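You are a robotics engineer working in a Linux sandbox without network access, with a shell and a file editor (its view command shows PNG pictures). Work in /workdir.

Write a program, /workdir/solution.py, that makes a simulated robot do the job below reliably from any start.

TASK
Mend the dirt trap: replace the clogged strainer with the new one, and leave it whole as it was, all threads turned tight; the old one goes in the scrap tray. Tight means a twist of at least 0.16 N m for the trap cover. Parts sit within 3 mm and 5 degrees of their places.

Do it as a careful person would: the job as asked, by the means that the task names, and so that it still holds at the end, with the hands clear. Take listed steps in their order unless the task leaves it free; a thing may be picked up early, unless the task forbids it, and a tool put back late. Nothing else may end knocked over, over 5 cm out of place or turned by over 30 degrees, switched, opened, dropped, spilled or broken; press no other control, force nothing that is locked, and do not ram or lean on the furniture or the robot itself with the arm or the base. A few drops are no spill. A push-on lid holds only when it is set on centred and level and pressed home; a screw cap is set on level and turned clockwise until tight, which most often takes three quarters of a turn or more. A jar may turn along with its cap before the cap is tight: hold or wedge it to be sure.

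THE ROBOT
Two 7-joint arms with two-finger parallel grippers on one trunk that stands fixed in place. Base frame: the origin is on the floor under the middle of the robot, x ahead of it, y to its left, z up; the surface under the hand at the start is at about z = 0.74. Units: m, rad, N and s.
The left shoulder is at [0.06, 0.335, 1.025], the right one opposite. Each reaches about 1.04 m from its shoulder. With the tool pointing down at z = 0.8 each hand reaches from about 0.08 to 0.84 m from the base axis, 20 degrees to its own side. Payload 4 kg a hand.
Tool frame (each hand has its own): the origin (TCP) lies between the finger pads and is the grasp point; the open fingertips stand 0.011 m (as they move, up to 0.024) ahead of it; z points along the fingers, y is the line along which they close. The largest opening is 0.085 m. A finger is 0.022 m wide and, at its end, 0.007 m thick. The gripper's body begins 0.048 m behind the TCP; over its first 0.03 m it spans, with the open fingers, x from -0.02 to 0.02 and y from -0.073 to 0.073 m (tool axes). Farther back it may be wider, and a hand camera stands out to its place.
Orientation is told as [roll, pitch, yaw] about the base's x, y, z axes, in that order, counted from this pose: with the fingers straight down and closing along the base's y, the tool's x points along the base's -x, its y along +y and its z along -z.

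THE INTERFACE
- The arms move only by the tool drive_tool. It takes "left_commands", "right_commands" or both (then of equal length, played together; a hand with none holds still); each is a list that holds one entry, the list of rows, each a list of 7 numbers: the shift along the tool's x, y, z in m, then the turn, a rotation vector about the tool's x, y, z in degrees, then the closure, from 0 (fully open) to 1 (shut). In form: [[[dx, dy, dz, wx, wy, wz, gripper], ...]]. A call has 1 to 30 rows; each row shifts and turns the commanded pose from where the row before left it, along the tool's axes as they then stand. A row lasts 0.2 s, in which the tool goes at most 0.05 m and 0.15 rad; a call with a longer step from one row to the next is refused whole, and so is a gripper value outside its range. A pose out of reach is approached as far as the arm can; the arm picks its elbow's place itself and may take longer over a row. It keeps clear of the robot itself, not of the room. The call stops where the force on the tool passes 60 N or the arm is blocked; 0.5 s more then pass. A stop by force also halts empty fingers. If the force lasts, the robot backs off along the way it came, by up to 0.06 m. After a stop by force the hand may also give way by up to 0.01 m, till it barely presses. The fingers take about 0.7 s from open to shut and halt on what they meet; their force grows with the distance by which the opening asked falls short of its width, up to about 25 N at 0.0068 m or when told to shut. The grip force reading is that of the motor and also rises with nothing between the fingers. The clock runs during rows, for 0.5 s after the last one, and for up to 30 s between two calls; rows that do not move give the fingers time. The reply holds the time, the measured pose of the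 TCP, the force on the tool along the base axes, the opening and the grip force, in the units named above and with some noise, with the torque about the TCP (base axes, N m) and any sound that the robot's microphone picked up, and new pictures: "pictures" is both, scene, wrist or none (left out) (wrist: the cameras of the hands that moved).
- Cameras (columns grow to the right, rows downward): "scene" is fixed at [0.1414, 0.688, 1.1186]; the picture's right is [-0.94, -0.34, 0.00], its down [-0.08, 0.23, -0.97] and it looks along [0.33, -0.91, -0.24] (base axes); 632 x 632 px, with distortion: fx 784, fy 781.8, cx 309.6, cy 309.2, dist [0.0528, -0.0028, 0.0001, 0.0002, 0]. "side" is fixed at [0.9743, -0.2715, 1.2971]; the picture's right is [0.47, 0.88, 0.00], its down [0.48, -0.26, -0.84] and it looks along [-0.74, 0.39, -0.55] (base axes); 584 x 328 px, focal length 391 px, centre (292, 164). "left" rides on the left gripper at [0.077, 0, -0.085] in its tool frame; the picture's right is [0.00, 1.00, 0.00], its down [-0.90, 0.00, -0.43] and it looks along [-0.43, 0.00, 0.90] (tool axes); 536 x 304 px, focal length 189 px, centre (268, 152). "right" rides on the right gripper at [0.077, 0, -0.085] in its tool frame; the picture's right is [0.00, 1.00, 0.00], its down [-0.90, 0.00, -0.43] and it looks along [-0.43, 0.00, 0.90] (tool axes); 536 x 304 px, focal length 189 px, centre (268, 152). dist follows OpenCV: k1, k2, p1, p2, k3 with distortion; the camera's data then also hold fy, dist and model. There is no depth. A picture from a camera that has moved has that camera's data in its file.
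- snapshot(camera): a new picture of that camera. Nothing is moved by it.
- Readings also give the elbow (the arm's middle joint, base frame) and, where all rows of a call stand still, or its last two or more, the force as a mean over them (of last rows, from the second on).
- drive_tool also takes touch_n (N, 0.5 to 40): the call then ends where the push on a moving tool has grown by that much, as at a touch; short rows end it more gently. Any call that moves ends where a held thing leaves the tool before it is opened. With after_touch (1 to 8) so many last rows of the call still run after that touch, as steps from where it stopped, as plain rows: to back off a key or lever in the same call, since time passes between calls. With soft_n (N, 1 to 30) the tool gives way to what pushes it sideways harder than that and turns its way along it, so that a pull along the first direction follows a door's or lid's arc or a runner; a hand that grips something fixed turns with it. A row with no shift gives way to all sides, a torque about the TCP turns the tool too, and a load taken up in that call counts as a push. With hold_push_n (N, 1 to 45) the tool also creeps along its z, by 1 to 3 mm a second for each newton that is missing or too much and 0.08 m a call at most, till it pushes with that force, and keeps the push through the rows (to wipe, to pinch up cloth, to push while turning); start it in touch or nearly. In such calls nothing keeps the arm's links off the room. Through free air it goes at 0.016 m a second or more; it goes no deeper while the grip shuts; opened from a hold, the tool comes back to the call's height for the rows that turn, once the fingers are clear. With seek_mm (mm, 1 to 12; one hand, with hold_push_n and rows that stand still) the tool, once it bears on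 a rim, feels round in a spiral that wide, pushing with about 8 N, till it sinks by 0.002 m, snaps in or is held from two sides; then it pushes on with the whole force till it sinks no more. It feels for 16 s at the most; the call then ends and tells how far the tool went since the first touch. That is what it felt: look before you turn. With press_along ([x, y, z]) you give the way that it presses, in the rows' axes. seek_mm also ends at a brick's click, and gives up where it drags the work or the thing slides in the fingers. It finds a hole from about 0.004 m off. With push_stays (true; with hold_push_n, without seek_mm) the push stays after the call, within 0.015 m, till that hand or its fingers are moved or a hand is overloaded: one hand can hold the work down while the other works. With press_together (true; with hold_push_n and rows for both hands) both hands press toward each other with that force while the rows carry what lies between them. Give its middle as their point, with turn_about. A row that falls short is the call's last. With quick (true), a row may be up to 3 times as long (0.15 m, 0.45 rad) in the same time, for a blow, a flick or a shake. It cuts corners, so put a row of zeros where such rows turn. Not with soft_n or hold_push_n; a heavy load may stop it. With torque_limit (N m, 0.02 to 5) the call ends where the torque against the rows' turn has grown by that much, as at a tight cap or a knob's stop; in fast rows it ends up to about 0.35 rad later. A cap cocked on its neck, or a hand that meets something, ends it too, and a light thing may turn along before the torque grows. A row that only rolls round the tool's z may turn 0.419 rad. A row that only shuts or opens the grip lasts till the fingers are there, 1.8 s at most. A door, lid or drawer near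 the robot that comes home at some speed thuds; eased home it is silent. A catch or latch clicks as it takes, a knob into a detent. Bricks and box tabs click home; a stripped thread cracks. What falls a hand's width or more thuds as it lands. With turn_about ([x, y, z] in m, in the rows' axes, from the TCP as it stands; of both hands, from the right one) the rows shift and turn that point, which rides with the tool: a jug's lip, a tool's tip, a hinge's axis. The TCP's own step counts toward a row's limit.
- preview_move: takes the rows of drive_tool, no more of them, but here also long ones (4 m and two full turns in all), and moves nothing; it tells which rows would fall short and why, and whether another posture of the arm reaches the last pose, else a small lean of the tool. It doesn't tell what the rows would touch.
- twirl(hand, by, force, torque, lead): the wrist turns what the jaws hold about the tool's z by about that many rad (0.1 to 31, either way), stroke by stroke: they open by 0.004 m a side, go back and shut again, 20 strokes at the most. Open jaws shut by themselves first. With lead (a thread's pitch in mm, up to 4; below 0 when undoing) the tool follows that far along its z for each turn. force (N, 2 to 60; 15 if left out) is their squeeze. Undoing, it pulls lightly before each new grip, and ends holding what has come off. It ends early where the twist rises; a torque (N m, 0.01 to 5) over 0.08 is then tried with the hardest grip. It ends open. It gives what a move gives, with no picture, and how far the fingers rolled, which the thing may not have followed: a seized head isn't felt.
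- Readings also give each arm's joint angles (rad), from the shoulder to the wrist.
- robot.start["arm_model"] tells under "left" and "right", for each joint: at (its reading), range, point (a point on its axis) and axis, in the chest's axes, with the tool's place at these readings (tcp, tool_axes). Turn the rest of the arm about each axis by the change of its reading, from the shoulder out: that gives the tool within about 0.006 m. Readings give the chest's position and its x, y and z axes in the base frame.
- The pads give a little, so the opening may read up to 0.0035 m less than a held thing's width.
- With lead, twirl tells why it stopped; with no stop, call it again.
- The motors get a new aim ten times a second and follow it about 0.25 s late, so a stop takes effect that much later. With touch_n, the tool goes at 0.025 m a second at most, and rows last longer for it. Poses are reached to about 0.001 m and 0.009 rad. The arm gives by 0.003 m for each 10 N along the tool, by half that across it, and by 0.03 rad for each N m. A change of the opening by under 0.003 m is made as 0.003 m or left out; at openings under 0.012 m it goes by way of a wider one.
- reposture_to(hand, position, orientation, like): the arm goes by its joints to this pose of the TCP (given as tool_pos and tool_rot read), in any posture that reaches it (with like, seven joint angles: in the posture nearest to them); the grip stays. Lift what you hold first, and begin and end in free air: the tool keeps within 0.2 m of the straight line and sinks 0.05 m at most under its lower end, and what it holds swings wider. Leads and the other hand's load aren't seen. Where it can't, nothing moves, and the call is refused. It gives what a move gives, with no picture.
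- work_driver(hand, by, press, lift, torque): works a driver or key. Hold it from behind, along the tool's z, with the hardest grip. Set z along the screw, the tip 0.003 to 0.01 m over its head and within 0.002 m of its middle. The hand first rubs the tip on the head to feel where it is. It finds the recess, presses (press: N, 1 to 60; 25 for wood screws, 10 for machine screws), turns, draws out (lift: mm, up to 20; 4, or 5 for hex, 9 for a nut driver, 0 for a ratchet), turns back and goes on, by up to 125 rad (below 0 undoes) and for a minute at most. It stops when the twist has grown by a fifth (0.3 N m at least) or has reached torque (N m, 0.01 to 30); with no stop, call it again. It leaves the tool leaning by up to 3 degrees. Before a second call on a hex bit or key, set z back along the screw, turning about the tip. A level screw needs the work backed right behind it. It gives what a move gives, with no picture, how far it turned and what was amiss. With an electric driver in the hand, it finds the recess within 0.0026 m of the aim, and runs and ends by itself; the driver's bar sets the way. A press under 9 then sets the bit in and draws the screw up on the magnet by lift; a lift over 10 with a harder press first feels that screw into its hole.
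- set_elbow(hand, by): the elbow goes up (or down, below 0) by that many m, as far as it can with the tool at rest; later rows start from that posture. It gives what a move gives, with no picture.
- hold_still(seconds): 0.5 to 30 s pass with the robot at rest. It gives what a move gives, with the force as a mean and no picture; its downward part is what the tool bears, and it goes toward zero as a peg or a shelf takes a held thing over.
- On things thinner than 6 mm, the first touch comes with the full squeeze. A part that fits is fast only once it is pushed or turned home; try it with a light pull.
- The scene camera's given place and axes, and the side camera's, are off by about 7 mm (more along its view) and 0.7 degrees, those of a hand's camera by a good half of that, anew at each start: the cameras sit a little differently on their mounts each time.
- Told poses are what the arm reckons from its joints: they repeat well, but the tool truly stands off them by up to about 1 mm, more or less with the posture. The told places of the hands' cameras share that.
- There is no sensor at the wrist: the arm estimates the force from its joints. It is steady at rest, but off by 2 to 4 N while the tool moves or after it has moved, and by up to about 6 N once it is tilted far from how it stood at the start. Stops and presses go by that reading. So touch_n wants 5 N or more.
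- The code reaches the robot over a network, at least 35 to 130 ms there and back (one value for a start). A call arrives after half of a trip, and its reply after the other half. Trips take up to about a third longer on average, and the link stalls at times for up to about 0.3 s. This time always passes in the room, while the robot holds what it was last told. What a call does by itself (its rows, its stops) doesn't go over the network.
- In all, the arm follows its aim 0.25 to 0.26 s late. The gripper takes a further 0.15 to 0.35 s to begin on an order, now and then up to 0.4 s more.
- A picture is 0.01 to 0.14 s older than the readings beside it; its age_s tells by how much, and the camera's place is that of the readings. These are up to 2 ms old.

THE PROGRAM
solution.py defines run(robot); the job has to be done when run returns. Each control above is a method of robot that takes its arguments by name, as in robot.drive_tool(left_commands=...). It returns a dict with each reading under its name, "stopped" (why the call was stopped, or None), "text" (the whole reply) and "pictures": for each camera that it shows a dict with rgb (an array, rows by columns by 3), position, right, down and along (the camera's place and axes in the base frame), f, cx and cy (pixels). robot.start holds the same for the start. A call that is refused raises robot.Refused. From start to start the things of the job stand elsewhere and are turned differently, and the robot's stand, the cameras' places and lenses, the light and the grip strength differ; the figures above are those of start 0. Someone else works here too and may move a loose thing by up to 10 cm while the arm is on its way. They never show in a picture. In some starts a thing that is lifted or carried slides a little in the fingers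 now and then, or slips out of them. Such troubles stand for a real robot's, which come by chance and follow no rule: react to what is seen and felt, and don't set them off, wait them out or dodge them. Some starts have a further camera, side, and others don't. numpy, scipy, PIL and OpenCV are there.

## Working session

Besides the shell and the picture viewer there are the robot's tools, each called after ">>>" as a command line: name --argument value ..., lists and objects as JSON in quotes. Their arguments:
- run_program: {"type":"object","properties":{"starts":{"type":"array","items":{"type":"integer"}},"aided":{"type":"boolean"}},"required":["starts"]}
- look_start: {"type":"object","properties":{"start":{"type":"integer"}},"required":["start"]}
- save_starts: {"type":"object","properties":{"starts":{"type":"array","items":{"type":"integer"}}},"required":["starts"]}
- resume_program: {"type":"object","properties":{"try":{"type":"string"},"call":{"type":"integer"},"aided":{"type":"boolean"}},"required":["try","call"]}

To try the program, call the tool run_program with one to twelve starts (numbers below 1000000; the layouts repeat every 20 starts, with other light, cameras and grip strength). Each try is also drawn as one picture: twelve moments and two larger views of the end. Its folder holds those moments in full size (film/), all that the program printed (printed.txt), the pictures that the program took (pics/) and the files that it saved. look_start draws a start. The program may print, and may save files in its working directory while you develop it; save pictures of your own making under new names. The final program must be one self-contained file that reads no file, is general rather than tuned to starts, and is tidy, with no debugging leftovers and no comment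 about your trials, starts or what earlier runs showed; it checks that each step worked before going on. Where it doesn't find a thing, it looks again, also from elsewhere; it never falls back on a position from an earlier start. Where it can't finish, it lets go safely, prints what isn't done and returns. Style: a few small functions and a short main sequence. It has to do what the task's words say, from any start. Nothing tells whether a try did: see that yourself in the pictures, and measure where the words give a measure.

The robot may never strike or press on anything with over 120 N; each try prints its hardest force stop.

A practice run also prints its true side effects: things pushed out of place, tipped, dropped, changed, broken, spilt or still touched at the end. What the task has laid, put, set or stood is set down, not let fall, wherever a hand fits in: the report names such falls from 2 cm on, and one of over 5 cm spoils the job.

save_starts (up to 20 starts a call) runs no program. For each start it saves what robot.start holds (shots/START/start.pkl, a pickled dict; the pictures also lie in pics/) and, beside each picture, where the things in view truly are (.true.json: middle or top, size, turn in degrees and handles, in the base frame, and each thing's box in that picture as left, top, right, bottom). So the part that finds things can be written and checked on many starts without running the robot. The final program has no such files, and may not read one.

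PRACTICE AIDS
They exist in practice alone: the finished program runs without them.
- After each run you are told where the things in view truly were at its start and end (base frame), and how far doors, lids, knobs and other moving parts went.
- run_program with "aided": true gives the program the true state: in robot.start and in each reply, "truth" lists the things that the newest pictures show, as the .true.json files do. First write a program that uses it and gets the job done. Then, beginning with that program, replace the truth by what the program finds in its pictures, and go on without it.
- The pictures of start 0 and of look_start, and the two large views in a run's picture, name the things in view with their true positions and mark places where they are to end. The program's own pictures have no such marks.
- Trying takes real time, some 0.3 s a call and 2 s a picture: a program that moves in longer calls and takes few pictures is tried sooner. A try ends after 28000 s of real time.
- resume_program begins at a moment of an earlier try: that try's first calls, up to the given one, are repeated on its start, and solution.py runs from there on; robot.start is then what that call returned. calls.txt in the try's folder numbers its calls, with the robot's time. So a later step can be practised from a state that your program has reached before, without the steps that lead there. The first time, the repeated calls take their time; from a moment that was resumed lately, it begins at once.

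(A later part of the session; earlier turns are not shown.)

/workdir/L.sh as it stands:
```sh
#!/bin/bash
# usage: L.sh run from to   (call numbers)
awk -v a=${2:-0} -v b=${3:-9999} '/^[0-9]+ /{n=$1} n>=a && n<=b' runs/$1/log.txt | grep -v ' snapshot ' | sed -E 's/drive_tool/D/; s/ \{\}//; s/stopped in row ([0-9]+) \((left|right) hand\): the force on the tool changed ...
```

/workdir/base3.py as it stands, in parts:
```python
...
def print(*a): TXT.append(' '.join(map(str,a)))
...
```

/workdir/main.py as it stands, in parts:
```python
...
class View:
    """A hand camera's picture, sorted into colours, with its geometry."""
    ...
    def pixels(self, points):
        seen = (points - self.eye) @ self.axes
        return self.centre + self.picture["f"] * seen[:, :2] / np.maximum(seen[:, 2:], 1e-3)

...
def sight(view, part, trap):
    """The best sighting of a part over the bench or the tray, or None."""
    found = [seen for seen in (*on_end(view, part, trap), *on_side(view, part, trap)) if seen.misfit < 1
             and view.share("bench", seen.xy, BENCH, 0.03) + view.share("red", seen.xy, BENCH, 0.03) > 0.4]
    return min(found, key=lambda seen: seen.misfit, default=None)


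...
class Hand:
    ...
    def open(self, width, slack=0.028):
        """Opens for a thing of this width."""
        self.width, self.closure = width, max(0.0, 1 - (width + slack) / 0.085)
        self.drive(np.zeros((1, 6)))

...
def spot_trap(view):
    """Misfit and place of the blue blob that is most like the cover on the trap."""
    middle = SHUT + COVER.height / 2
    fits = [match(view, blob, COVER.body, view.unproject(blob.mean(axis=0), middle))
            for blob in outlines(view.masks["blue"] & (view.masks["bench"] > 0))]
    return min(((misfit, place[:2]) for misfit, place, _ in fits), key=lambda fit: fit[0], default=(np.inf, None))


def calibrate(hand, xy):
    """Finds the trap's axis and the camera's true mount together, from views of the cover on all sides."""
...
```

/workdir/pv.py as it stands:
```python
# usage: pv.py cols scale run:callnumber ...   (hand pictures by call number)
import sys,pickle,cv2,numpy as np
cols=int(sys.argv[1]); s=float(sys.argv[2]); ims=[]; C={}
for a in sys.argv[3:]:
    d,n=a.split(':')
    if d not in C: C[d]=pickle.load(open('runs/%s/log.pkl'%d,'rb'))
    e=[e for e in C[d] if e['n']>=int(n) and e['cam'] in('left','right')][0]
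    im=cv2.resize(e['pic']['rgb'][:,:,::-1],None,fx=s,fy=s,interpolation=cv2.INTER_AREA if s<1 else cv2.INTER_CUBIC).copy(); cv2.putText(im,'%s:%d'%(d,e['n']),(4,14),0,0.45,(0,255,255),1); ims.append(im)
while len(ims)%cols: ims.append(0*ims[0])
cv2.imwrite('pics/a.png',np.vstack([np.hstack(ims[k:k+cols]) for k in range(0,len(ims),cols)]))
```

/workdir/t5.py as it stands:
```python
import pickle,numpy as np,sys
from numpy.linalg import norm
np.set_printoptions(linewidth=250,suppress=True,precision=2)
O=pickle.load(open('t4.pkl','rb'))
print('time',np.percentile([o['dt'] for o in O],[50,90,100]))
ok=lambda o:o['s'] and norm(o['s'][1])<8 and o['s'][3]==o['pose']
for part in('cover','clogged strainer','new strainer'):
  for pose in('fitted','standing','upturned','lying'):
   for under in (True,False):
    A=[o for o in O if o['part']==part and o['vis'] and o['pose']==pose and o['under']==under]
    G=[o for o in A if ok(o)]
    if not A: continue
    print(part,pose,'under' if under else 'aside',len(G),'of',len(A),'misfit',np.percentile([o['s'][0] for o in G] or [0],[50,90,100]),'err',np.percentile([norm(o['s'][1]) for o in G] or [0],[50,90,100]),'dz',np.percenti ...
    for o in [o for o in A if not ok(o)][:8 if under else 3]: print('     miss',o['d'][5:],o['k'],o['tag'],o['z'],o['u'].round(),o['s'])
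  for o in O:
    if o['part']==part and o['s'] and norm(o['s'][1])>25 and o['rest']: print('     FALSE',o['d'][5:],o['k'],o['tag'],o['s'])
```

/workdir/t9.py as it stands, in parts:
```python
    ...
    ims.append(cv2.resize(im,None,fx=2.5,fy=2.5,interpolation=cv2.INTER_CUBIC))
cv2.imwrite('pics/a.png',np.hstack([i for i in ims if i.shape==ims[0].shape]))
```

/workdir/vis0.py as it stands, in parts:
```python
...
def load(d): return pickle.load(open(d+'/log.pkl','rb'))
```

```bash
cd /workdir && ls runs | sed 's/_start.*//' | sort | uniq -c | tr '\n' ' '; cat > t10.py <<'E'
# replay every logged picture of given runs; compare sightings with the truth
import sys,glob,pickle,time,importlib
from numpy.linalg import norm
import numpy as np
M=importlib.import_module(sys.argv[1])
NAMES={'cover':'trap cover','clogged strainer':'clogged strainer','new strainer':'new strainer'}
class Fake:
    def __init__(s,P): s.P=list(P); s.mount=np.zeros(6)
    def look(s,*a): return M.View(s.P.pop(0),s.mount)
def do(d):
    out=[]
    L=pickle.load(open(d+'/log.pkl','rb')); L=[e for e in L if e['cam'] in('left','right') and e['n']>0]
    if len(L)<6 or 'trap cover' not in L[0]['truth']: return []
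    tc=np.array(L[0]['truth']['trap cover']['centre'][:2])
    h=Fake(e['pic'] for e in L[1:5]); trap=M.calibrate(h,tc)
    if trap is None: print('no calib',d); return []
    for k,e in enumerate(L[5:]):
        v=M.View(e['pic'],h.mount)
        for part in (M.COVER,M.OLD,M.NEW):
            t0=time.time(); s=M.sight(v,part,trap); dt=time.time()-t0
            t=e['truth'].get(NAMES[part.name])
            if t is None: t=dict(centre=[*tc,0.798],tilt=0,foot_top_z=[0.77,0])
            c=np.array(t['centre']); u=v.pixels(c[None]+[0,0,0.02])[0]
            lying=45<t['tilt']<135
            rest=min(abs(t['foot_top_z'][0]-z) for z in(0.738,0.744,part.seat,0.79))<0.0035 or (lying and abs(c[2]-part.radius-0.742)<0.004)
            pose='lying' if lying else 'fitted' if norm(c[:2]-tc)<0.005 else 'upturned' if t['tilt']>135 and part is M.COVER else 'standing'
            under=norm(np.array(e['state'][e['cam']+'_tool_pos'][:2])-c[:2])<0.012
            held=e['state'][e['cam']+'_grasp_force']>10
            covered=pose=='fitted' and part is not M.COVER and norm(np.array(e['truth']['trap cover']['centre'][:2])-tc)<0.01
            vis=rest and not covered and not(held and under) and (under or 40<u[0]<496 and 30<u[1]<165)
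            out.append(dict(d=d,k=e['n'],tag=e['tag'],part=part.name,vis=vis,under=under,rest=rest or c[2]<0.3,pose=pose,u=u,dt=dt,z=e['state'][e['cam']+'_tool_pos'][2],
                s=s and (round(s.misfit,2),(s.xy-c[:2]-(trap-tc))*1e3,round((s.foot-t['foot_top_z'][0])*1e3,1),s.pose,s.xy.round(3))))
    return out
if __name__=='__main__':
    from multiprocessing import Pool
    with Pool(2) as p: out=sum(p.map(do,sorted(sum((glob.glob('runs/%s_*'%a) for a in sys.argv[2:]),[])),chunksize=1),[])
    pickle.dump(out,open('t4.pkl','wb'))
E
time OMP_NUM_THREADS=1 python t10.py main 021 023 && python t5.py | cut -c1-200
```

```text
      1 002       1 003       1 004       1 005      12 006       1 007       1 008       1 009       1 010       2 011      12 012       4 013       4 014       4 015       2 016       8 017       1 018       1 019       6 020       4 021       1 022       6 023 time [0.09 0.24 0.48]
cover fitted under 44 of 44 misfit [0.5  0.71 0.75] err [0.24 0.55 0.81] dz [-2.   -0.05  1.5 ]
cover fitted aside 18 of 18 misfit [0.54 0.65 0.72] err [0.53 1.08 1.16] dz [-3.8 -2.2  0.4]
cover standing under 34 of 34 misfit [0.26 0.31 0.36] err [0.56 0.99 1.33] dz [0. 0. 0.]
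cover standing aside 82 of 90 misfit [0.27 0.34 0.39] err [2.31 4.17 5.43] dz [0. 0. 0.]
     miss 023_start15 74  0.9724 [241. 141.] None
     miss 023_start15 76  0.9716 [259. 104.] None
     miss 023_start15 78  0.9709 [276. 158.] None
cover upturned under 68 of 92 misfit [0.52 0.55 0.6 ] err [1.37 2.22 2.55] dz [0. 0. 0.]
     miss 021_start3 590  0.8729 [267. 148.] None
     miss 021_start3 602  0.8195 [269. 177.] None
     miss 021_start3 614  0.8197 [269. 175.] None
     miss 021_start3 626  0.8196 [269. 175.] None
     miss 021_start3 638  0.8206 [270. 175.] None
     miss 021_start3 650  0.8194 [268. 175.] None
     miss 021_start3 662  0.8197 [269. 174.] None
     miss 021_start3 674  0.8197 [268. 175.] None
cover upturned aside 61 of 61 misfit [0.37 0.62 0.73] err [1.52 4.01 6.12] dz [0. 0. 0.]
cover lying under 74 of 74 misfit [0.28 0.37 0.74] err [0.68 1.45 2.48] dz [ 1.  5. 10.]
cover lying aside 155 of 155 misfit [0.36 0.8  0.9 ] err [1.8  2.31 3.94] dz [ 1. 10. 10.]
     FALSE 023_start15 99  (np.float64(0.97), array([ 34.74, -53.65]), -49.0, 'lying', array([ 0.51, -0.16]))
clogged strainer fitted under 32 of 32 misfit [0.47 0.62 0.8 ] err [0.47 0.86 1.1 ] dz [-1.7  1.   3. ]
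clogged strainer fitted aside 13 of 21 misfit [0.56 0.63 0.82] err [0.49 1.2  1.25] dz [-2.6  1.1  4.6]
     miss 023_start15 74  0.9724 [232. 129.] None
     miss 023_start15 76  0.9716 [264.  87.] None
     miss 023_start15 78  0.9709 [272. 158.] None
clogged strainer standing under 3 of 3 misfit [0.35 0.37 0.38] err [2.53 2.69 2.73] dz [-4. -4. -4.]
clogged strainer standing aside 199 of 205 misfit [0.41 0.54 0.62] err [2.29 4.77 7.96] dz [-4. -4. -4.]
     miss 023_start15 255  0.8735 [464.  75.] (np.float64(0.24), array([ 3.56, -7.39]), -4.0, 'standing', array([ 0.63, -0.06]))
     miss 023_start15 257  0.8724 [466.  74.] (np.float64(0.22), array([ 3.46, -7.38]), -4.0, 'standing', array([ 0.63, -0.06]))
     miss 023_start15 287  0.9701 [468.  88.] (np.float64(0.42), array([ 4.64, -8.04]), -4.0, 'standing', array([ 0.63, -0.06]))
clogged strainer lying under 7 of 7 misfit [0.38 0.55 0.65] err [1.32 1.99 2.24] dz [-2.  2.  4.]
clogged strainer lying aside 119 of 119 misfit [0.34 0.46 0.7 ] err [3.74 6.39 7.24] dz [-2. -1.  4.]
     FALSE 021_start4 114  (np.float64(0.89), array([ 79.66, -52.73]), 740.0, 'lying', array([1.15, 0.52]))
     FALSE 021_start9 95  (np.float64(0.33), array([  4.24, 112.72]), -30.0, 'lying', array([0.42, 0.17]))
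     FALSE 021_start9 97  (np.float64(0.34), array([  3.75, 112.01]), -30.0, 'lying', array([0.42, 0.17]))
     FALSE 023_start14 150  (np.float64(0.88), array([ 26.17, -14.43]), -4.0, 'lying', array([0.7 , 0.01]))
     FALSE 023_start14 210  (np.float64(0.68), array([27.14,  2.1 ]), -4.0, 'lying', array([0.7 , 0.02]))
     FALSE 023_start14 246  (np.float64(0.71), array([ 22.77, -11.49]), -4.0, 'lying', array([0.7 , 0.01]))
     FALSE 023_start14 248  (np.float64(0.64), array([27.67,  1.9 ]), -4.0, 'lying', array([0.7 , 0.02]))
     FALSE 023_start14 301  (np.float64(0.73), array([ 22.9, -11.4]), -4.0, 'lying', array([0.7 , 0.01]))
     FALSE 023_start14 338  (np.float64(0.78), array([ 23.67, -12.55]), -4.0, 'lying', array([0.7 , 0.01]))
     FALSE 023_start14 340  (np.float64(0.6), array([26.64,  3.21]), -4.0, 'lying', array([0.7 , 0.02]))
     FALSE 023_start14 396  (np.float64(0.72), array([ 23.43, -11.32]), -4.0, 'lying', array([0.7 , 0.01]))
     FALSE 023_start14 398  (np.float64(0.68), array([27.03,  2.06]), -4.0, 'lying', array([0.7 , 0.02]))
     FALSE 023_start15 174  (np.float64(0.86), array([-26.53,  -4.09]), -30.0, 'standing', array([ 0.44, -0.1 ]))
     FALSE 023_start15 299  (np.float64(0.81), array([ 21.26, -15.88]), -4.0, 'lying', array([ 0.65, -0.07]))
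     FALSE 023_start15 356  (np.float64(0.92), array([ 23.12, -15.98]), -4.0, 'lying', array([ 0.65, -0.07]))
     FALSE 023_start15 533  (np.float64(0.87), array([ 22.51, -17.54]), -4.0, 'lying', array([ 0.65, -0.07]))
     FALSE 023_start15 571  (np.float64(0.87), array([ 24.56, -17.58]), -4.0, 'lying', array([ 0.65, -0.07]))
     FALSE 023_start15 627  (np.float64(0.91), array([ 22.17, -16.94]), -4.0, 'lying', array([ 0.65, -0.07]))
     FALSE 023_start16 118  (np.float64(0.87), array([ 700.88, -395.  ]), 740.0, 'lying', array([ 1.27, -0.1 ]))
     FALSE 023_start16 174  (np.float64(0.69), array([ 399.33, -426.1 ]), 740.0, 'standing', array([ 0.97, -0.13]))
     FALSE 023_start16 537  (np.float64(0.87), array([ 399.15, -426.64]), 740.0, 'standing', array([ 0.97, -0.13]))
     FALSE 023_start16 575  (np.float64(0.86), array([ 399.82, -426.82]), 740.0, 'standing', array([ 0.97, -0.13]))
     FALSE 023_start16 631  (np.float64(0.81), array([ 398.53, -426.43]), 740.0, 'standing', array([ 0.97, -0.13]))
new strainer fitted under 29 of 60 misfit [0.39 0.8  0.97] err [0.81 1.24 1.71] dz [-3.4  0.1  2.6]
     miss 023_start15 239  0.9717 [266. 126.] None
     miss 023_start16 267  0.9718 [271. 129.] None
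     miss 023_start16 516  0.9707 [272. 129.] None
     miss 023_start16 518  0.9703 [268. 132.] None
     miss 023_start16 520  0.9698 [268. 127.] None
     miss 023_start16 523  0.9703 [266. 132.] None
     miss 023_start16 554  0.9705 [272. 129.] None
     miss 023_start16 556  0.9708 [269. 132.] None
new strainer fitted aside 31 of 38 misfit [0.68 0.83 0.84] err [0.81 1.19 1.29] dz [-2.3  1.3  3.5]
     miss 023_start16 420  0.9717 [253. 131.] None
     miss 023_start16 425  0.9717 [218.  89.] None
     miss 023_start16 462  0.971 [261.  77.] None
new strainer standing under 43 of 43 misfit [0.37 0.48 0.58] err [0.93 1.61 2.06] dz [0. 0. 0.]
new strainer standing aside 80 of 86 misfit [0.54 0.78 0.93] err [0.87 1.98 3.91] dz [0. 0. 0.]
     miss 021_start6 16  0.9705 [209. 134.] None
     miss 021_start6 18  0.9711 [168. 155.] None
     miss 021_start6 81  0.9714 [163. 159.] None
new strainer lying under 190 of 242 misfit [0.67 0.89 0.96] err [1.63 7.44 8.  ] dz [1. 5. 7.]
     miss 021_start3 183  0.8058 [270. 178.] (np.float64(0.86), array([ 3.78, -7.72]), 5.0, 'lying', array([0.41, 0.  ]))
     miss 021_start3 207  0.8049 [270. 179.] (np.float64(0.83), array([ 3.66, -7.22]), 5.0, 'lying', array([0.41, 0.  ]))
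     miss 021_start3 243  0.8054 [270. 179.] (np.float64(0.85), array([ 3.54, -7.31]), 5.0, 'lying', array([0.41, 0.  ]))
     miss 021_start3 295  0.805 [270. 179.] (np.float64(0.78), array([ 3.68, -7.32]), 5.0, 'lying', array([0.41, 0.  ]))
     miss 021_start3 331  0.8051 [269. 179.] (np.float64(0.74), array([ 3.78, -7.45]), 5.0, 'lying', array([0.41, 0.  ]))
     miss 021_start3 367  0.8047 [270. 179.] (np.float64(0.88), array([ 3.88, -7.26]), 5.0, 'lying', array([0.41, 0.  ]))
     miss 021_start3 379  0.8055 [271. 179.] (np.float64(0.9), array([ 3.74, -7.78]), 5.0, 'lying', array([ 0.41, -0.  ]))
     miss 021_start3 391  0.8053 [271. 179.] (np.float64(0.82), array([ 3.53, -7.31]), 5.0, 'lying', array([0.41, 0.  ]))
new strainer lying aside 117 of 134 misfit [0.64 0.79 0.95] err [2.28 3.83 7.87] dz [1. 3. 7.]
     miss 023_start19 179  0.9714 [133. 159.] (np.float64(0.89), array([-5.95,  6.06]), 7.0, 'lying', array([0.2 , 0.11]))
     miss 023_start19 181  0.971 [429.  61.] None
     miss 023_start19 202  0.9691 [ 67. 101.] None
     FALSE 021_start4 99  (np.float64(0.74), array([ -90.93, -152.67]), 0.0, 'lying', array([ 0.62, -0.2 ]))
     FALSE 021_start4 770  (np.float64(0.92), array([144.38, 446.95]), 740.0, 'lying', array([1.24, 0.37]))
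     FALSE 021_start6 106  (np.float64(0.87), array([-260.2 ,   45.32]), 0.0, 'lying', array([0.29, 0.14]))
     FALSE 021_start6 110  (np.float64(0.57), array([ 472.92, -121.4 ]), 0.0, 'standing', array([ 1.02, -0.03]))
     FALSE 021_start6 113  (np.float64(0.58), array([ 479.32, -124.42]), 0.0, 'standing', array([ 1.03, -0.03]))
     FALSE 021_start6 129  (np.float64(0.82), array([ 474.27, -132.11]), 0.0, 'standing', array([ 1.02, -0.04]))
     FALSE 023_start14 76  (np.float64(0.66), array([ 561.38, -282.68]), 0.0, 'lying', array([ 0.97, -0.23]))
     FALSE 023_start14 154  (np.float64(0.55), array([  219.75, -1004.96]), 741.0, 'lying', array([ 0.79, -0.36]))
     FALSE 023_start14 185  (np.float64(0.79), array([ 560.46, -860.99]), 741.0, 'lying', array([ 1.13, -0.22]))
     FALSE 023_start14 279  (np.float64(0.62), array([ 559.03, -862.65]), 741.0, 'lying', array([ 1.13, -0.22]))
     FALSE 023_start14 297  (np.float64(0.77), array([1349.18, -937.42]), 741.0, 'lying', array([ 1.92, -0.29]))
     FALSE 023_start14 299  (np.float64(0.98), array([   71.63, -1012.18]), 741.0, 'lying', array([ 0.64, -0.37]))
     FALSE 023_start14 315  (np.float64(0.99), array([ 556.23, -858.83]), 741.0, 'lying', array([ 1.12, -0.22]))
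     FALSE 023_start14 392  (np.float64(0.89), array([   71.84, -1011.41]), 741.0, 'lying', array([ 0.64, -0.37]))
     FALSE 023_start14 425  (np.float64(0.74), array([-189.66, -739.69]), 741.0, 'standing', array([ 0.38, -0.1 ]))
     FALSE 023_start15 301  (np.float64(0.76), array([-842.64, -905.31]), 745.0, 'lying', array([ 0.7 , -0.12]))
     FALSE 023_start15 336  (np.float64(0.96), array([-1290.48,  -717.15]), 745.0, 'lying', array([0.25, 0.07]))
     FALSE 023_start15 354  (np.float64(0.86), array([-437.21, -793.43]), 745.0, 'lying', array([ 1.1 , -0.01]))
     FALSE 023_start15 358  (np.float64(0.96), array([-1103.59,  -906.63]), 745.0, 'lying', array([ 0.44, -0.12]))
     FALSE 023_start15 475  (np.float64(0.68), array([-440.52, -936.23]), 745.0, 'lying', array([ 1.1 , -0.15]))
     FALSE 023_start15 477  (np.float64(0.7), array([-624.94, -821.79]), 745.0, 'lying', array([ 0.92, -0.04]))
     FALSE 023_start15 531  (np.float64(0.82), array([-433.68, -795.21]), 745.0, 'lying', array([ 1.11, -0.01]))
     FALSE 023_start15 535  (np.float64(0.93), array([-731.15, -869.65]), 745.0, 'lying', array([ 0.81, -0.08]))
     FALSE 023_start15 550  (np.float64(0.49), array([-1291.44,  -719.47]), 745.0, 'lying', array([0.25, 0.07]))
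     FALSE 023_start15 553  (np.float64(1.0), array([-1000.34,  -634.33]), 745.0, 'lying', array([0.54, 0.15]))
     FALSE 023_start15 569  (np.float64(0.92), array([-431.57, -790.89]), 745.0, 'lying', array([ 1.11, -0.  ]))
     FALSE 023_start15 573  (np.float64(0.91), array([-1104.72,  -905.91]), 745.0, 'lying', array([ 0.44, -0.12]))
     FALSE 023_start15 606  (np.float64(0.94), array([-1289.83,  -718.12]), 745.0, 'lying', array([0.25, 0.07]))
     FALSE 023_start15 629  (np.float64(0.96), array([-1104.64,  -905.49]), 745.0, 'lying', array([ 0.44, -0.12]))
     FALSE 023_start16 99  (np.float64(0.45), array([500.95, -59.38]), 0.0, 'lying', array([ 0.96, -0.26]))
     FALSE 023_start16 180  (np.float64(0.96), array([395.1 , 124.26]), 0.0, 'lying', array([ 0.85, -0.07]))
     FALSE 023_start16 541  (np.float64(0.45), array([ 20.25, -29.58]), -30.0, 'standing', array([ 0.49, -0.12]))
     FALSE 023_start16 543  (np.float64(0.88), array([-37.43, -25.78]), -30.0, 'lying', array([ 0.43, -0.11]))
     FALSE 023_start16 579  (np.float64(0.55), array([ 19.69, -28.85]), -30.0, 'standing', array([ 0.49, -0.12]))
     FALSE 023_start16 581  (np.float64(0.99), array([381.61,  17.03]), -30.0, 'lying', array([ 0.85, -0.07]))
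     FALSE 023_start16 635  (np.float64(0.58), array([ 19.77, -30.45]), -30.0, 'standing', array([ 0.49, -0.12]))
     FALSE 023_start16 637  (np.float64(0.95), array([387.06,  18.82]), -30.0, 'lying', array([ 0.86, -0.07]))
     FALSE 023_start17 271  (np.float64(0.55), array([16.72, 36.36]), -30.0, 'standing', array([0.49, 0.05]))
     FALSE 023_start17 273  (np.float64(0.59), array([12.75, 35.79]), -30.0, 'standing', array([0.48, 0.05]))
     FALSE 023_start17 290  (np.float64(0.68), array([ 8.94, 36.6 ]), -30.0, 'standing', array([0.48, 0.05]))
     FALSE 023_start17 292  (np.float64(0.7), array([ 8.02, 35.1 ]), -30.0, 'standing', array([0.48, 0.05]))
     FALSE 023_start17 309  (np.float64(0.73), array([ 6.99, 33.1 ]), -30.0, 'standing', array([0.48, 0.04]))
     FALSE 023_start17 365  (np.float64(0.56), array([14.23, 35.62]), -30.0, 'standing', array([0.48, 0.05]))
     FALSE 023_start18 76  (np.float64(0.74), array([ 910.22, -342.62]), 0.0, 'lying', array([ 1.31, -0.23]))
     FALSE 023_start18 97  (np.float64(0.78), array([ 742.79, -153.59]), 0.0, 'lying', array([ 1.14, -0.04]))
     FALSE 023_start18 389  (np.float64(0.72), array([-219.74,  175.4 ]), -30.0, 'lying', array([0.25, 0.14]))
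     FALSE 023_start18 408  (np.float64(0.74), array([ 171.69, -285.01]), -30.0, 'lying', array([ 0.64, -0.32]))
     FALSE 023_start18 412  (np.float64(0.93), array([254.68,  12.48]), -30.0, 'lying', array([ 0.72, -0.03]))
     FALSE 023_start18 454  (np.float64(0.86), array([  8.44, -31.57]), -30.0, 'standing', array([ 0.48, -0.07]))
     FALSE 023_start18 464  (np.float64(0.69), array([ -6.09, -30.98]), -30.0, 'standing', array([ 0.46, -0.07]))
     FALSE 023_start18 468  (np.float64(0.92), array([387.4 ,  60.78]), -30.0, 'lying', array([0.86, 0.02]))
     FALSE 023_start18 503  (np.float64(0.65), array([ 22.99, -29.46]), -30.0, 'standing', array([ 0.49, -0.07]))
     FALSE 023_start18 505  (np.float64(0.7), array([387.66,  63.72]), -30.0, 'lying', array([0.86, 0.03]))
     FALSE 023_start18 547  (np.float64(0.68), array([  8.  , -31.18]), -30.0, 'standing', array([ 0.48, -0.07]))
     FALSE 023_start18 557  (np.float64(0.68), array([ -6.02, -30.97]), -30.0, 'standing', array([ 0.46, -0.07]))
     FALSE 023_start18 559  (np.float64(0.63), array([ 22.25, -30.34]), -30.0, 'standing', array([ 0.49, -0.07]))
     FALSE 023_start18 561  (np.float64(0.68), array([389.97,  61.69]), -30.0, 'lying', array([0.86, 0.02]))
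     FALSE 023_start18 596  (np.float64(0.69), array([ 22.01, -29.75]), -30.0, 'standing', array([ 0.49, -0.07]))
     FALSE 023_start18 598  (np.float64(0.87), array([396.12,  62.14]), -30.0, 'lying', array([0.86, 0.02]))
     FALSE 023_start18 640  (np.float64(0.75), array([  8.46, -32.29]), -30.0, 'standing', array([ 0.48, -0.07]))
     FALSE 023_start18 652  (np.float64(0.64), array([ 23.4 , -31.11]), -30.0, 'standing', array([ 0.49, -0.07]))
     FALSE 023_start19 77  (np.float64(0.92), array([241.81, 193.22]), 0.0, 'lying', array([0.48, 0.24]))
     FALSE 023_start19 93  (np.float64(0.99), array([71.7 , 54.15]), 0.0, 'lying', array([0.31, 0.1 ]))
     FALSE 023_start19 334  (np.float64(0.87), array([68.98, 16.19]), 7.0, 'lying', array([0.27, 0.12]))
     FALSE 023_start19 469  (np.float64(0.78), array([ 513.83, -556.13]), 7.0, 'lying', array([ 0.72, -0.45]))
     FALSE 023_start19 474  (np.float64(0.77), array([ 209.66, -333.4 ]), 7.0, 'standing', array([ 0.41, -0.23]))
real	4m18.628s
user	8m29.608s
sys	0m1.575s
```

```bash
cd /workdir && cat > fv.py <<'E'
# montage of false sightings within reach
import pickle,numpy as np,cv2,sys
from numpy.linalg import norm
from main import *
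O=pickle.load(open('t4.pkl','rb')); C={}; ims=[]; seenk=set()
for o in O:
    if o['s'] and norm(o['s'][1])>25 and o['rest'] and o['s'][4][0]<0.95 and o['part'].startswith(sys.argv[1]):
        key=(o['d'],tuple((o['s'][4]/0.03).round()))
        if key in seenk: continue
        seenk.add(key)
        if o['d'] not in C: C={o['d']:pickle.load(open(o['d']+'/log.pkl','rb'))}
        e=[e for e in C[o['d']] if e['n']==o['k'] and e['cam'] in('left','right')][0]
        v=View(e['pic'],np.zeros(6)); c=v.pixels(np.array([[*o['s'][4],0.796 if o['s'][3]=='standing' else 0.755]]))[0].astype(int)
        im=np.pad(e['pic']['rgb'],((50,50),(50,50),(0,0)))[c[1]+10:c[1]+90,c[0]+10:c[0]+90,::-1]
        if im.shape[:2]!=(80,80): continue
        im=cv2.resize(im,None,fx=2,fy=2,interpolation=cv2.INTER_CUBIC).copy(); cv2.circle(im,(80,80),2,(0,0,255),-1)
        cv2.putText(im,'%s:%d %s z%.2f'%(o['d'][-2:],o['k'],o['s'][3][:2],o['z']),(2,12),0,0.4,(0,255,255),1); ims.append(im)
while len(ims)%9: ims.append(0*ims[0])
cv2.imwrite('pics/a.png',np.vstack([np.hstack(ims[k:k+9]) for k in range(0,len(ims),9)]))
E
python fv.py new
```

```text
(no output)
```

View /workdir/pics/a.png

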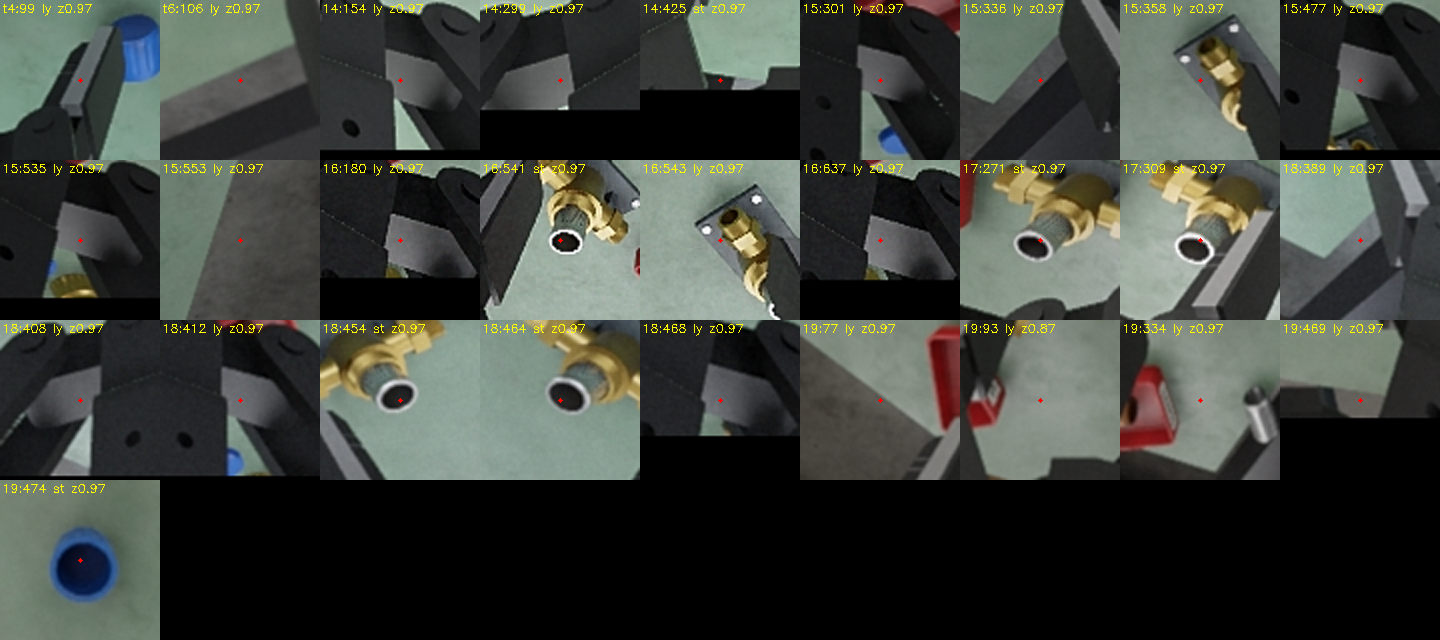

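```bash
cd /workdir && cat main.py spy.py > solution.py
```

```text
(no output)
```

>>> run_program --starts '[22,23,24,25,26,27,28,29,30,31,32,33]' --aided true

```text
start 22: the program ran to its end; ended at 345 s after 169 calls; force stops 0; side effects: none; picture: runs/024_start22/film.png
truly, at the start (base frame, m): new strainer middle [0.392, 0.099, 0.768], turned 88.0 degrees; trap cover middle [0.42, 0.01, 0.812], turned -180.0 degrees; trap scrap top [0.278, 0.023, 0.744], turned 95.0 degrees; scrap tray middle [0.278, 0.023, 0.754], turned 95.0 degrees; dial lid middle [0.82, -0.05, 0.746], turned -180.0 degrees
truly, at the end (base frame, m): new strainer middle [0.419, 0.009, 0.798], turned 90.0 degrees; trap cover middle [0.42, 0.01, 0.812], turned -132.0 degrees; clogged strainer middle [0.275, 0.024, 0.772], turned -179.0 degrees; trap scrap top [0.278, 0.023, 0.744], turned 95.0 degrees; scrap tray middle [0.278, 0.023, 0.754], turned 95.0 degrees
Trying again: the new strainer has moved.
The dirt trap is mended.

start 23: the program ran to its end; ended at 331 s after 162 calls; force stops 0; side effects: none; picture: runs/024_start23/film.png
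truly, at the start (base frame, m): new strainer middle [0.389, -0.03, 0.768], turned -1.0 degrees; trap cover middle [0.52, -0.09, 0.812], turned -180.0 degrees; trap scrap top [0.675, -0.05, 0.744], turned -180.0 degrees; scrap tray middle [0.675, -0.05, 0.754], turned -180.0 degrees
truly, at the end (base frame, m): new strainer middle [0.521, -0.089, 0.798], turned -1.0 degrees; trap cover middle [0.52, -0.09, 0.812], turned 10.0 degrees; clogged strainer middle [0.675, -0.049, 0.772], turned -180.0 degrees; trap scrap top [0.675, -0.05, 0.744], turned -180.0 degrees; scrap tray middle [0.675, -0.05, 0.754], turned -180.0 degrees
The dirt trap is mended.

start 24: the program ran to its end; ended at 325 s after 157 calls; force stops 0; side effects: none; picture: runs/024_start24/film.png
truly, at the start (base frame, m): new strainer middle [0.708, -0.052, 0.768], turned 20.0 degrees; trap cover middle [0.573, -0.05, 0.812], turned -135.0 degrees; trap scrap top [0.654, 0.088, 0.744], turned -135.0 degrees; scrap tray middle [0.654, 0.088, 0.754], turned -135.0 degrees
truly, at the end (base frame, m): new strainer middle [0.573, -0.048, 0.798], turned 20.0 degrees; trap cover middle [0.573, -0.05, 0.812], turned -89.0 degrees; clogged strainer middle [0.653, 0.089, 0.772], turned -136.0 degrees; trap scrap top [0.654, 0.088, 0.744], turned -135.0 degrees; scrap tray middle [0.654, 0.088, 0.754], turned -135.0 degrees
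The dirt trap is mended.

start 25: the program ran to its end; ended at 320 s after 155 calls; force stops 0; side effects: none; picture: runs/024_start25/film.png
truly, at the start (base frame, m): new strainer middle [0.28, -0.041, 0.768], turned -65.0 degrees; trap cover middle [0.42, 0.01, 0.812], turned 180.0 degrees; trap scrap top [0.338, 0.139, 0.744], turned 48.0 degrees; scrap tray middle [0.338, 0.139, 0.754], turned 48.0 degrees; dial lid middle [0.82, -0.05, 0.746], turned 180.0 degrees
truly, at the end (base frame, m): new strainer middle [0.421, 0.01, 0.798], turned -65.0 degrees; trap cover middle [0.42, 0.01, 0.812], turned -131.0 degrees; clogged strainer middle [0.337, 0.138, 0.772], turned -179.0 degrees; trap scrap top [0.338, 0.139, 0.744], turned 48.0 degrees; scrap tray middle [0.338, 0.139, 0.754], turned 48.0 degrees
The dirt trap is mended.

start 26: the program ran to its end; ended at 313 s after 155 calls; force stops 0; side effects: none; picture: runs/024_start26/film.png
truly, at the start (base frame, m): new strainer middle [0.549, 0.092, 0.768], turned 32.0 degrees; trap cover middle [0.52, 0.01, 0.812], turned -180.0 degrees; trap scrap top [0.675, 0.05, 0.744], turned -180.0 degrees; scrap tray middle [0.675, 0.05, 0.754], turned -180.0 degrees
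truly, at the end (base frame, m): new strainer middle [0.521, 0.01, 0.798], turned 32.0 degrees; trap cover middle [0.52, 0.01, 0.812], turned -137.0 degrees; clogged strainer middle [0.676, 0.051, 0.772], turned -180.0 degrees; trap scrap top [0.675, 0.05, 0.744], turned -180.0 degrees; scrap tray middle [0.675, 0.05, 0.754], turned -180.0 degrees
The dirt trap is mended.

start 27: the program ran to its end; ended at 313 s after 155 calls; force stops 0; side effects: none; picture: runs/024_start27/film.png
truly, at the start (base frame, m): new strainer middle [0.501, -0.007, 0.768], turned 86.0 degrees; trap cover middle [0.57, -0.09, 0.812], turned -180.0 degrees; trap scrap top [0.725, -0.05, 0.744], turned -180.0 degrees; scrap tray middle [0.725, -0.05, 0.754], turned -180.0 degrees
truly, at the end (base frame, m): new strainer middle [0.57, -0.089, 0.798], turned 92.0 degrees; trap cover middle [0.57, -0.09, 0.812], turned -133.0 degrees; clogged strainer middle [0.725, -0.049, 0.772], turned -180.0 degrees; trap scrap top [0.725, -0.05, 0.744], turned -180.0 degrees; scrap tray middle [0.725, -0.05, 0.754], turned -180.0 degrees
The dirt trap is mended.

start 28: the program ran to its end; ended at 340 s after 173 calls; force stops 0; side effects: none; picture: runs/024_start28/film.png
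truly, at the start (base frame, m): new strainer middle [0.477, -0.106, 0.768], turned -7.0 degrees; trap cover middle [0.57, -0.14, 0.812], turned -180.0 degrees; trap scrap top [0.725, -0.1, 0.744], turned -180.0 degrees; scrap tray middle [0.725, -0.1, 0.754], turned -180.0 degrees
truly, at the end (base frame, m): new strainer middle [0.57, -0.139, 0.798], turned -6.0 degrees; trap cover middle [0.57, -0.14, 0.812], turned -136.0 degrees; clogged strainer middle [0.725, -0.1, 0.772], turned -179.0 degrees; trap scrap top [0.725, -0.1, 0.744], turned -180.0 degrees; scrap tray middle [0.725, -0.1, 0.754], turned -180.0 degrees
Trying again: the cover is not in the fingers.
The dirt trap is mended.

start 29: the program ran to its end; ended at 401 s after 208 calls; force stops 0; side effects: none; picture: runs/024_start29/film.png
truly, at the start (base frame, m): new strainer middle [0.274, 0.109, 0.768], turned 145.0 degrees; trap cover middle [0.42, 0.06, 0.812], turned 180.0 degrees; trap scrap top [0.404, 0.188, 0.744], turned -132.0 degrees; scrap tray middle [0.404, 0.188, 0.754], turned -132.0 degrees
truly, at the end (base frame, m): new strainer middle [0.42, 0.059, 0.798], turned 145.0 degrees; trap cover middle [0.42, 0.06, 0.812], turned -6.0 degrees; clogged strainer middle [0.402, 0.188, 0.772], turned -179.0 degrees; trap scrap top [0.404, 0.188, 0.744], turned -132.0 degrees; scrap tray middle [0.404, 0.188, 0.754], turned -132.0 degrees
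Trying again: the cover is not in the fingers.
The dirt trap is mended.

start 30: the program ran to its end; ended at 317 s after 155 calls; force stops 0; side effects: none; picture: runs/024_start30/film.png
truly, at the start (base frame, m): new strainer middle [0.638, -0.118, 0.768], turned -126.0 degrees; trap cover middle [0.573, -0.05, 0.812], turned -135.0 degrees; trap scrap top [0.654, 0.088, 0.744], turned -135.0 degrees; scrap tray middle [0.654, 0.088, 0.754], turned -135.0 degrees
truly, at the end (base frame, m): new strainer middle [0.573, -0.049, 0.798], turned -127.0 degrees; trap cover middle [0.573, -0.05, 0.812], turned -83.0 degrees; clogged strainer middle [0.656, 0.088, 0.772], turned -135.0 degrees; trap scrap top [0.654, 0.089, 0.744], turned -135.0 degrees; scrap tray middle [0.654, 0.089, 0.754], turned -135.0 degrees
The dirt trap is mended.

start 31: the program ran to its end; ended at 135 s after 71 calls; force stops 0; side effects: none; picture: runs/024_start31/film.png
truly, at the start (base frame, m): new strainer middle [0.285, -0.024, 0.768], turned -148.0 degrees; trap cover middle [0.42, 0.01, 0.812], turned -180.0 degrees; trap scrap top [0.575, 0.05, 0.744], turned -180.0 degrees; scrap tray middle [0.575, 0.05, 0.754], turned -180.0 degrees
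truly, at the end (base frame, m): new strainer middle [0.285, -0.024, 0.768], turned -148.0 degrees; trap cover middle [0.42, 0.01, 0.812], turned -180.0 degrees; trap scrap top [0.575, 0.05, 0.744], turned -180.0 degrees; scrap tray middle [0.575, 0.05, 0.754], turned -180.0 degrees
Stopped: the trap is not to be seen. Not done: take the cover off; put the clogged strainer in the scrap tray; fit the new strainer; set the cover on; tighten the cover.

start 32: the program ran to its end; ended at 324 s after 159 calls; force stops 0; side effects: none; picture: runs/024_start32/film.png
truly, at the start (base frame, m): new strainer middle [0.372, 0.182, 0.768], turned 41.0 degrees; trap cover middle [0.42, 0.01, 0.812], turned 180.0 degrees; trap scrap top [0.575, 0.05, 0.744], turned -180.0 degrees; scrap tray middle [0.575, 0.05, 0.754], turned -180.0 degrees
truly, at the end (base frame, m): new strainer middle [0.42, 0.009, 0.798], turned 41.0 degrees; trap cover middle [0.42, 0.01, 0.812], turned -133.0 degrees; clogged strainer middle [0.572, 0.051, 0.772], turned -179.0 degrees; trap scrap top [0.575, 0.05, 0.744], turned -180.0 degrees; scrap tray middle [0.575, 0.05, 0.754], turned -180.0 degrees
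The dirt trap is mended.

start 33: the program ran to its end; ended at 325 s after 158 calls; force stops 0; side effects: none; picture: runs/024_start33/film.png
truly, at the start (base frame, m): new strainer middle [0.324, -0.012, 0.768], turned 73.0 degrees; trap cover middle [0.47, -0.14, 0.812], turned -180.0 degrees; trap scrap top [0.625, -0.1, 0.744], turned -180.0 degrees; scrap tray middle [0.625, -0.1, 0.754], turned -180.0 degrees
truly, at the end (base frame, m): new strainer middle [0.47, -0.139, 0.798], turned 72.0 degrees; trap cover middle [0.47, -0.14, 0.812], turned -134.0 degrees; clogged strainer middle [0.624, -0.098, 0.772], turned -180.0 degrees; trap scrap top [0.625, -0.1, 0.744], turned -180.0 degrees; scrap tray middle [0.625, -0.1, 0.754], turned -180.0 degrees
The dirt trap is mended.
```

```bash
cd /workdir && ./L.sh 024_start31 0 14 200; python pv.py 3 0.9 024_start31:3 024_start31:5 024_start31:7 024_start31:9 024_start31:11 024_start31:13
```

```text
0  start
1  reposture_to t8.1 r [0.3599, -0.4496, 1.0612] [-0.003, 0.0, 2.775] F[0.8, 0.6, 0.6] q[-0.7, 0.1, -0.3, 1.8, 0.0, 1.3, 0.0] w0.0853/0.1
2  reposture_to t16.5 l [0.4266, 0.0077, 0.9704] [0.002, 0.003, 2.408] F[-0.7, -0.4, 1.7] q[0.6, 0.5, -0.2, 1.5, 0.1, 1.2, -0.1] w0.0853/0.0
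3  D t17.2 l [0.4268, 0.0066, 0.9718] [-0.005, -0.003, 2.417] F[-0.7, -0.5, 1.6] q[0.6, 0.5, -0.2, 1.5, 0.1, 1.2, -0.1] w0.0853/0.0
5  D t20.2 l [0.4272, 0.0063, 0.9718] [-0.002, -0.002, -2.262] F[-1.8, -1.2, 2.1] q[0.8, 0.5, 0.2, 1.5, -0.1, 1.2, -1.5] w0.0853/0.1
7  D t25.4 l [0.4275, 0.0069, 0.9713] [-0.006, -0.002, 0.805] F[-1.1, -0.9, 1.3] q[0.4, 0.6, -0.6, 1.4, 0.3, 1.2, 1.4] w0.0853/0.0
9  D t32.1 l [0.4272, 0.0066, 0.9715] [0.0, 0.004, -1.402] F[-1.0, -1.0, 0.3] q[1.0, 0.5, 0.4, 1.5, -0.2, 1.2, -2.3] w0.0853/0.1
10  D t32.8 l [0.4273, 0.0063, 0.972] [0.0, 0.003, -1.269] F[-1.6, -1.8, 1.0] q[1.0, 0.5, 0.4, 1.5, -0.2, 1.2, -2.4] w0.0853/0.0
12  D t37.2 l [0.4217, 0.0114, 0.9721] [0.0, 0.0, 2.412] F[-1.0, 0.8, 0.6] q[0.6, 0.5, -0.2, 1.5, 0.1, 1.2, -0.1] w0.0853/0.1
14  D t40.4 l [0.4212, 0.0116, 0.8722] [-0.007, 0.002, -2.069] F[-2.1, -1.5, 1.3] q[0.9, 0.6, 0.2, 1.6, -0.2, 0.9, -1.6] w0.0853/0.1
```

View /workdir/pics/a.png

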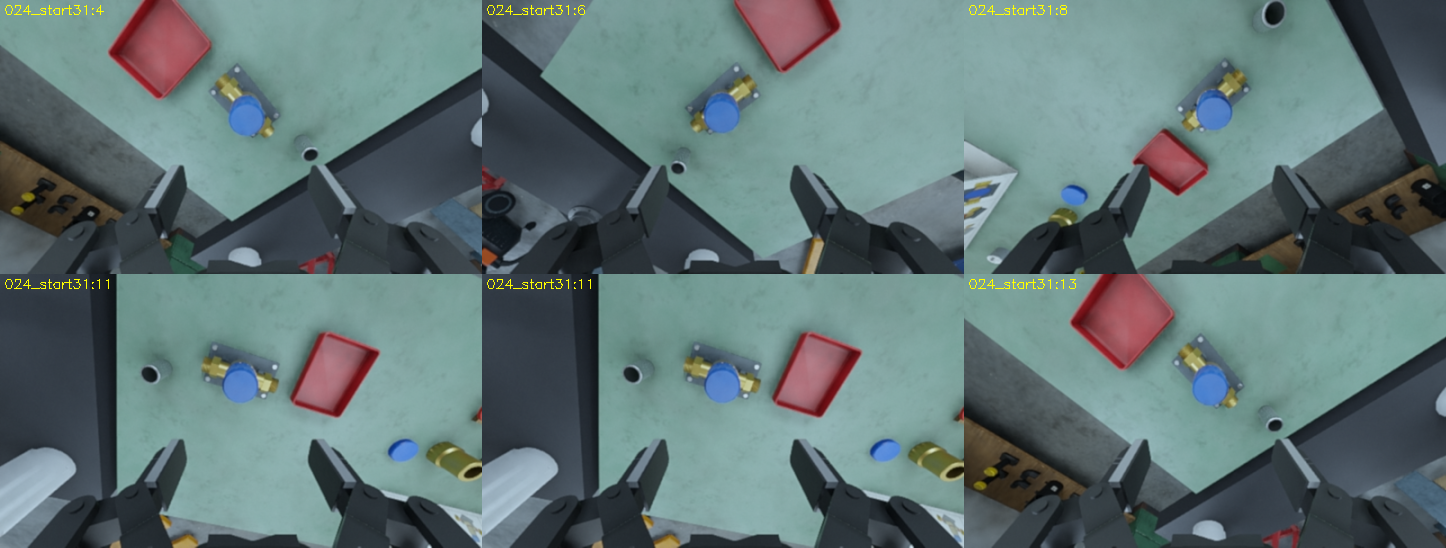

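```bash
cd /workdir && cat > t11.py <<'E'
import glob,pickle,numpy as np,cv2
from main import *
np.set_printoptions(precision=3,suppress=True,linewidth=200)
def stats(p):
    v=View(p,np.zeros(6)); rgb=p['rgb'].astype(float)
    g=np.median(rgb[v.masks['green']],axis=0)
    f=np.median(rgb[292:302,225:311].reshape(-1,3),axis=0)
    f2=np.median(np.r_[rgb[265:295,110:150].reshape(-1,3),rgb[265:295,386:426].reshape(-1,3)],axis=0)
    return g,g/g[1],f,f/f[1],f2/f2[1]
for d in sorted(glob.glob('runs/024_*')):
    L=pickle.load(open(d+'/log.pkl','rb')); e=[e for e in L if e['n']>0][0]
    print(d[-2:],e['cam'][0],*stats(e['pic']))
for s in range(20):
    S=pickle.load(open('shots/%d/start.pkl'%s,'rb'))
    print(s,*[x for c in('left','right') for x in stats(S['pictures'][c])[1::3]])
L=pickle.load(open('runs/024_start31/log.pkl','rb')); ims=[]
for e in [e for e in L if e['n']>0][:3]:
    v=View(e['pic'],np.zeros(6)); im=e['pic']['rgb'][:,:,::-1].copy(); im[v.masks['blue']]=(255,0,255); ims.append(im)
    print(spot_trap(v))
cv2.imwrite('pics/a.png',np.hstack(ims))
E
python t11.py
```

```text
22 l [139. 161. 140.] [0.863 1.    0.87 ] [87. 87. 88.] [1.    1.    1.011] [1.    1.    0.948]
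23 r [119. 139. 122.] [0.856 1.    0.878] [34. 35. 33.] [0.971 1.    0.943] [0.971 1.    0.971]
24 r [115. 134. 117.] [0.858 1.    0.873] [39. 40. 38.] [0.975 1.    0.95 ] [1.    1.    0.951]
25 l [137. 158. 141.] [0.867 1.    0.892] [52. 55. 51.] [0.945 1.    0.927] [0.983 1.    0.966]
26 l [173. 202. 179.] [0.856 1.    0.886] [71. 74. 71.] [0.959 1.    0.959] [0.973 1.    0.973]
27 r [115. 132. 117.] [0.871 1.    0.886] [34. 34. 33.] [1.    1.    0.971] [1.    1.    0.969]
28 r [128. 147. 131.] [0.871 1.    0.891] [37. 39. 37.] [0.949 1.    0.949] [0.974 1.    1.   ]
29 l [129. 148. 127.] [0.872 1.    0.858] [51. 52. 48.] [0.981 1.    0.923] [1.   1.   0.92]
30 r [138. 157. 136.] [0.879 1.    0.866] [71. 71. 71.] [1. 1. 1.] [1.021 1.    0.938]
31 l [123. 160. 155.] [0.769 1.    0.969] [49. 58. 63.] [0.845 1.    1.086] [0.85  1.    1.083]
32 l [142. 167. 149.] [0.85  1.    0.892] [55. 57. 56.] [0.965 1.    0.982] [0.982 1.    1.   ]
33 r [137. 147. 126.] [0.932 1.    0.857] [39. 37. 33.] [1.054 1.    0.892] [1.086 1.    0.943]
0 [0.903 1.    0.89 ] [1.029 1.    1.   ] [0.867 1.    0.913] [0.969 1.    1.031]
1 [0.889 1.    0.91 ] [0.971 1.    1.029] [0.853 1.    0.902] [0.935 1.    1.032]
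2 [0.891 1.    0.891] [0.951 1.    0.927] [0.879 1.    0.872] [1.033 1.    0.967]
3 [0.879 1.    0.885] [0.973 1.    1.   ] [0.858 1.    0.903] [0.958 1.    1.   ]
4 [0.827 1.    0.885] [0.933 1.    1.033] [0.806 1.    0.896] [0.927 1.    1.049]
5 [0.869 1.    0.902] [0.75  1.    0.775] [0.893 1.    0.87 ] [1.027 1.    0.946]
6 [0.899 1.    0.893] [1.031 1.    1.   ] [0.897 1.    0.904] [1. 1. 1.]
7 [0.867 1.    0.91 ] [0.974 1.    1.053] [0.899 1.    0.877] [1.033 1.    1.   ]
8 [0.919 1.    0.882] [1.023 1.    0.977] [0.834 1.    0.914] [0.938 1.    1.031]
9 [0.912 1.    0.912] [1. 1. 1.] [0.835 1.    0.915] [0.947 1.    1.027]
10 [0.858 1.    0.881] [1.    1.    1.033] [0.838 1.    0.883] [0.981 1.    0.994]
11 [0.859 1.    0.924] [0.95 1.   1.05] [0.855 1.    0.921] [0.971 1.    1.059]
12 [0.901 1.    0.907] [0.976 1.    1.   ] [0.885 1.    0.919] [1.    1.    1.065]
13 [0.893 1.    0.867] [1.    1.    0.972] [0.862 1.    0.903] [1. 1. 1.]
14 [0.881 1.    0.907] [0.975 1.    1.038] [0.853 1.    0.9  ] [0.986 1.    1.014]
15 [0.954 1.    0.831] [0.809 1.    0.702] [0.86  1.    0.891] [1.016 1.    0.984]
16 [0.869 1.    0.895] [0.972 1.    1.028] [0.876 1.    0.913] [0.97 1.   1.  ]
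17 [0.885 1.    0.892] [1.029 1.    1.   ] [0.855 1.    0.887] [1.    1.    0.933]
18 [0.854 1.    0.899] [0.948 1.    1.017] [0.85  1.    0.915] [0.975 1.    1.075]
19 [0.906 1.    0.884] [1.029 1.    1.   ] [0.871 1.    0.905] [1.017 1.    0.966]
(np.float64(3.49689118790076), array([ 0.422, -0.001]))
(inf, array([0.431, 0.023]))
(np.float64(3.8472708977037957), array([0.407, 0.011]))
```

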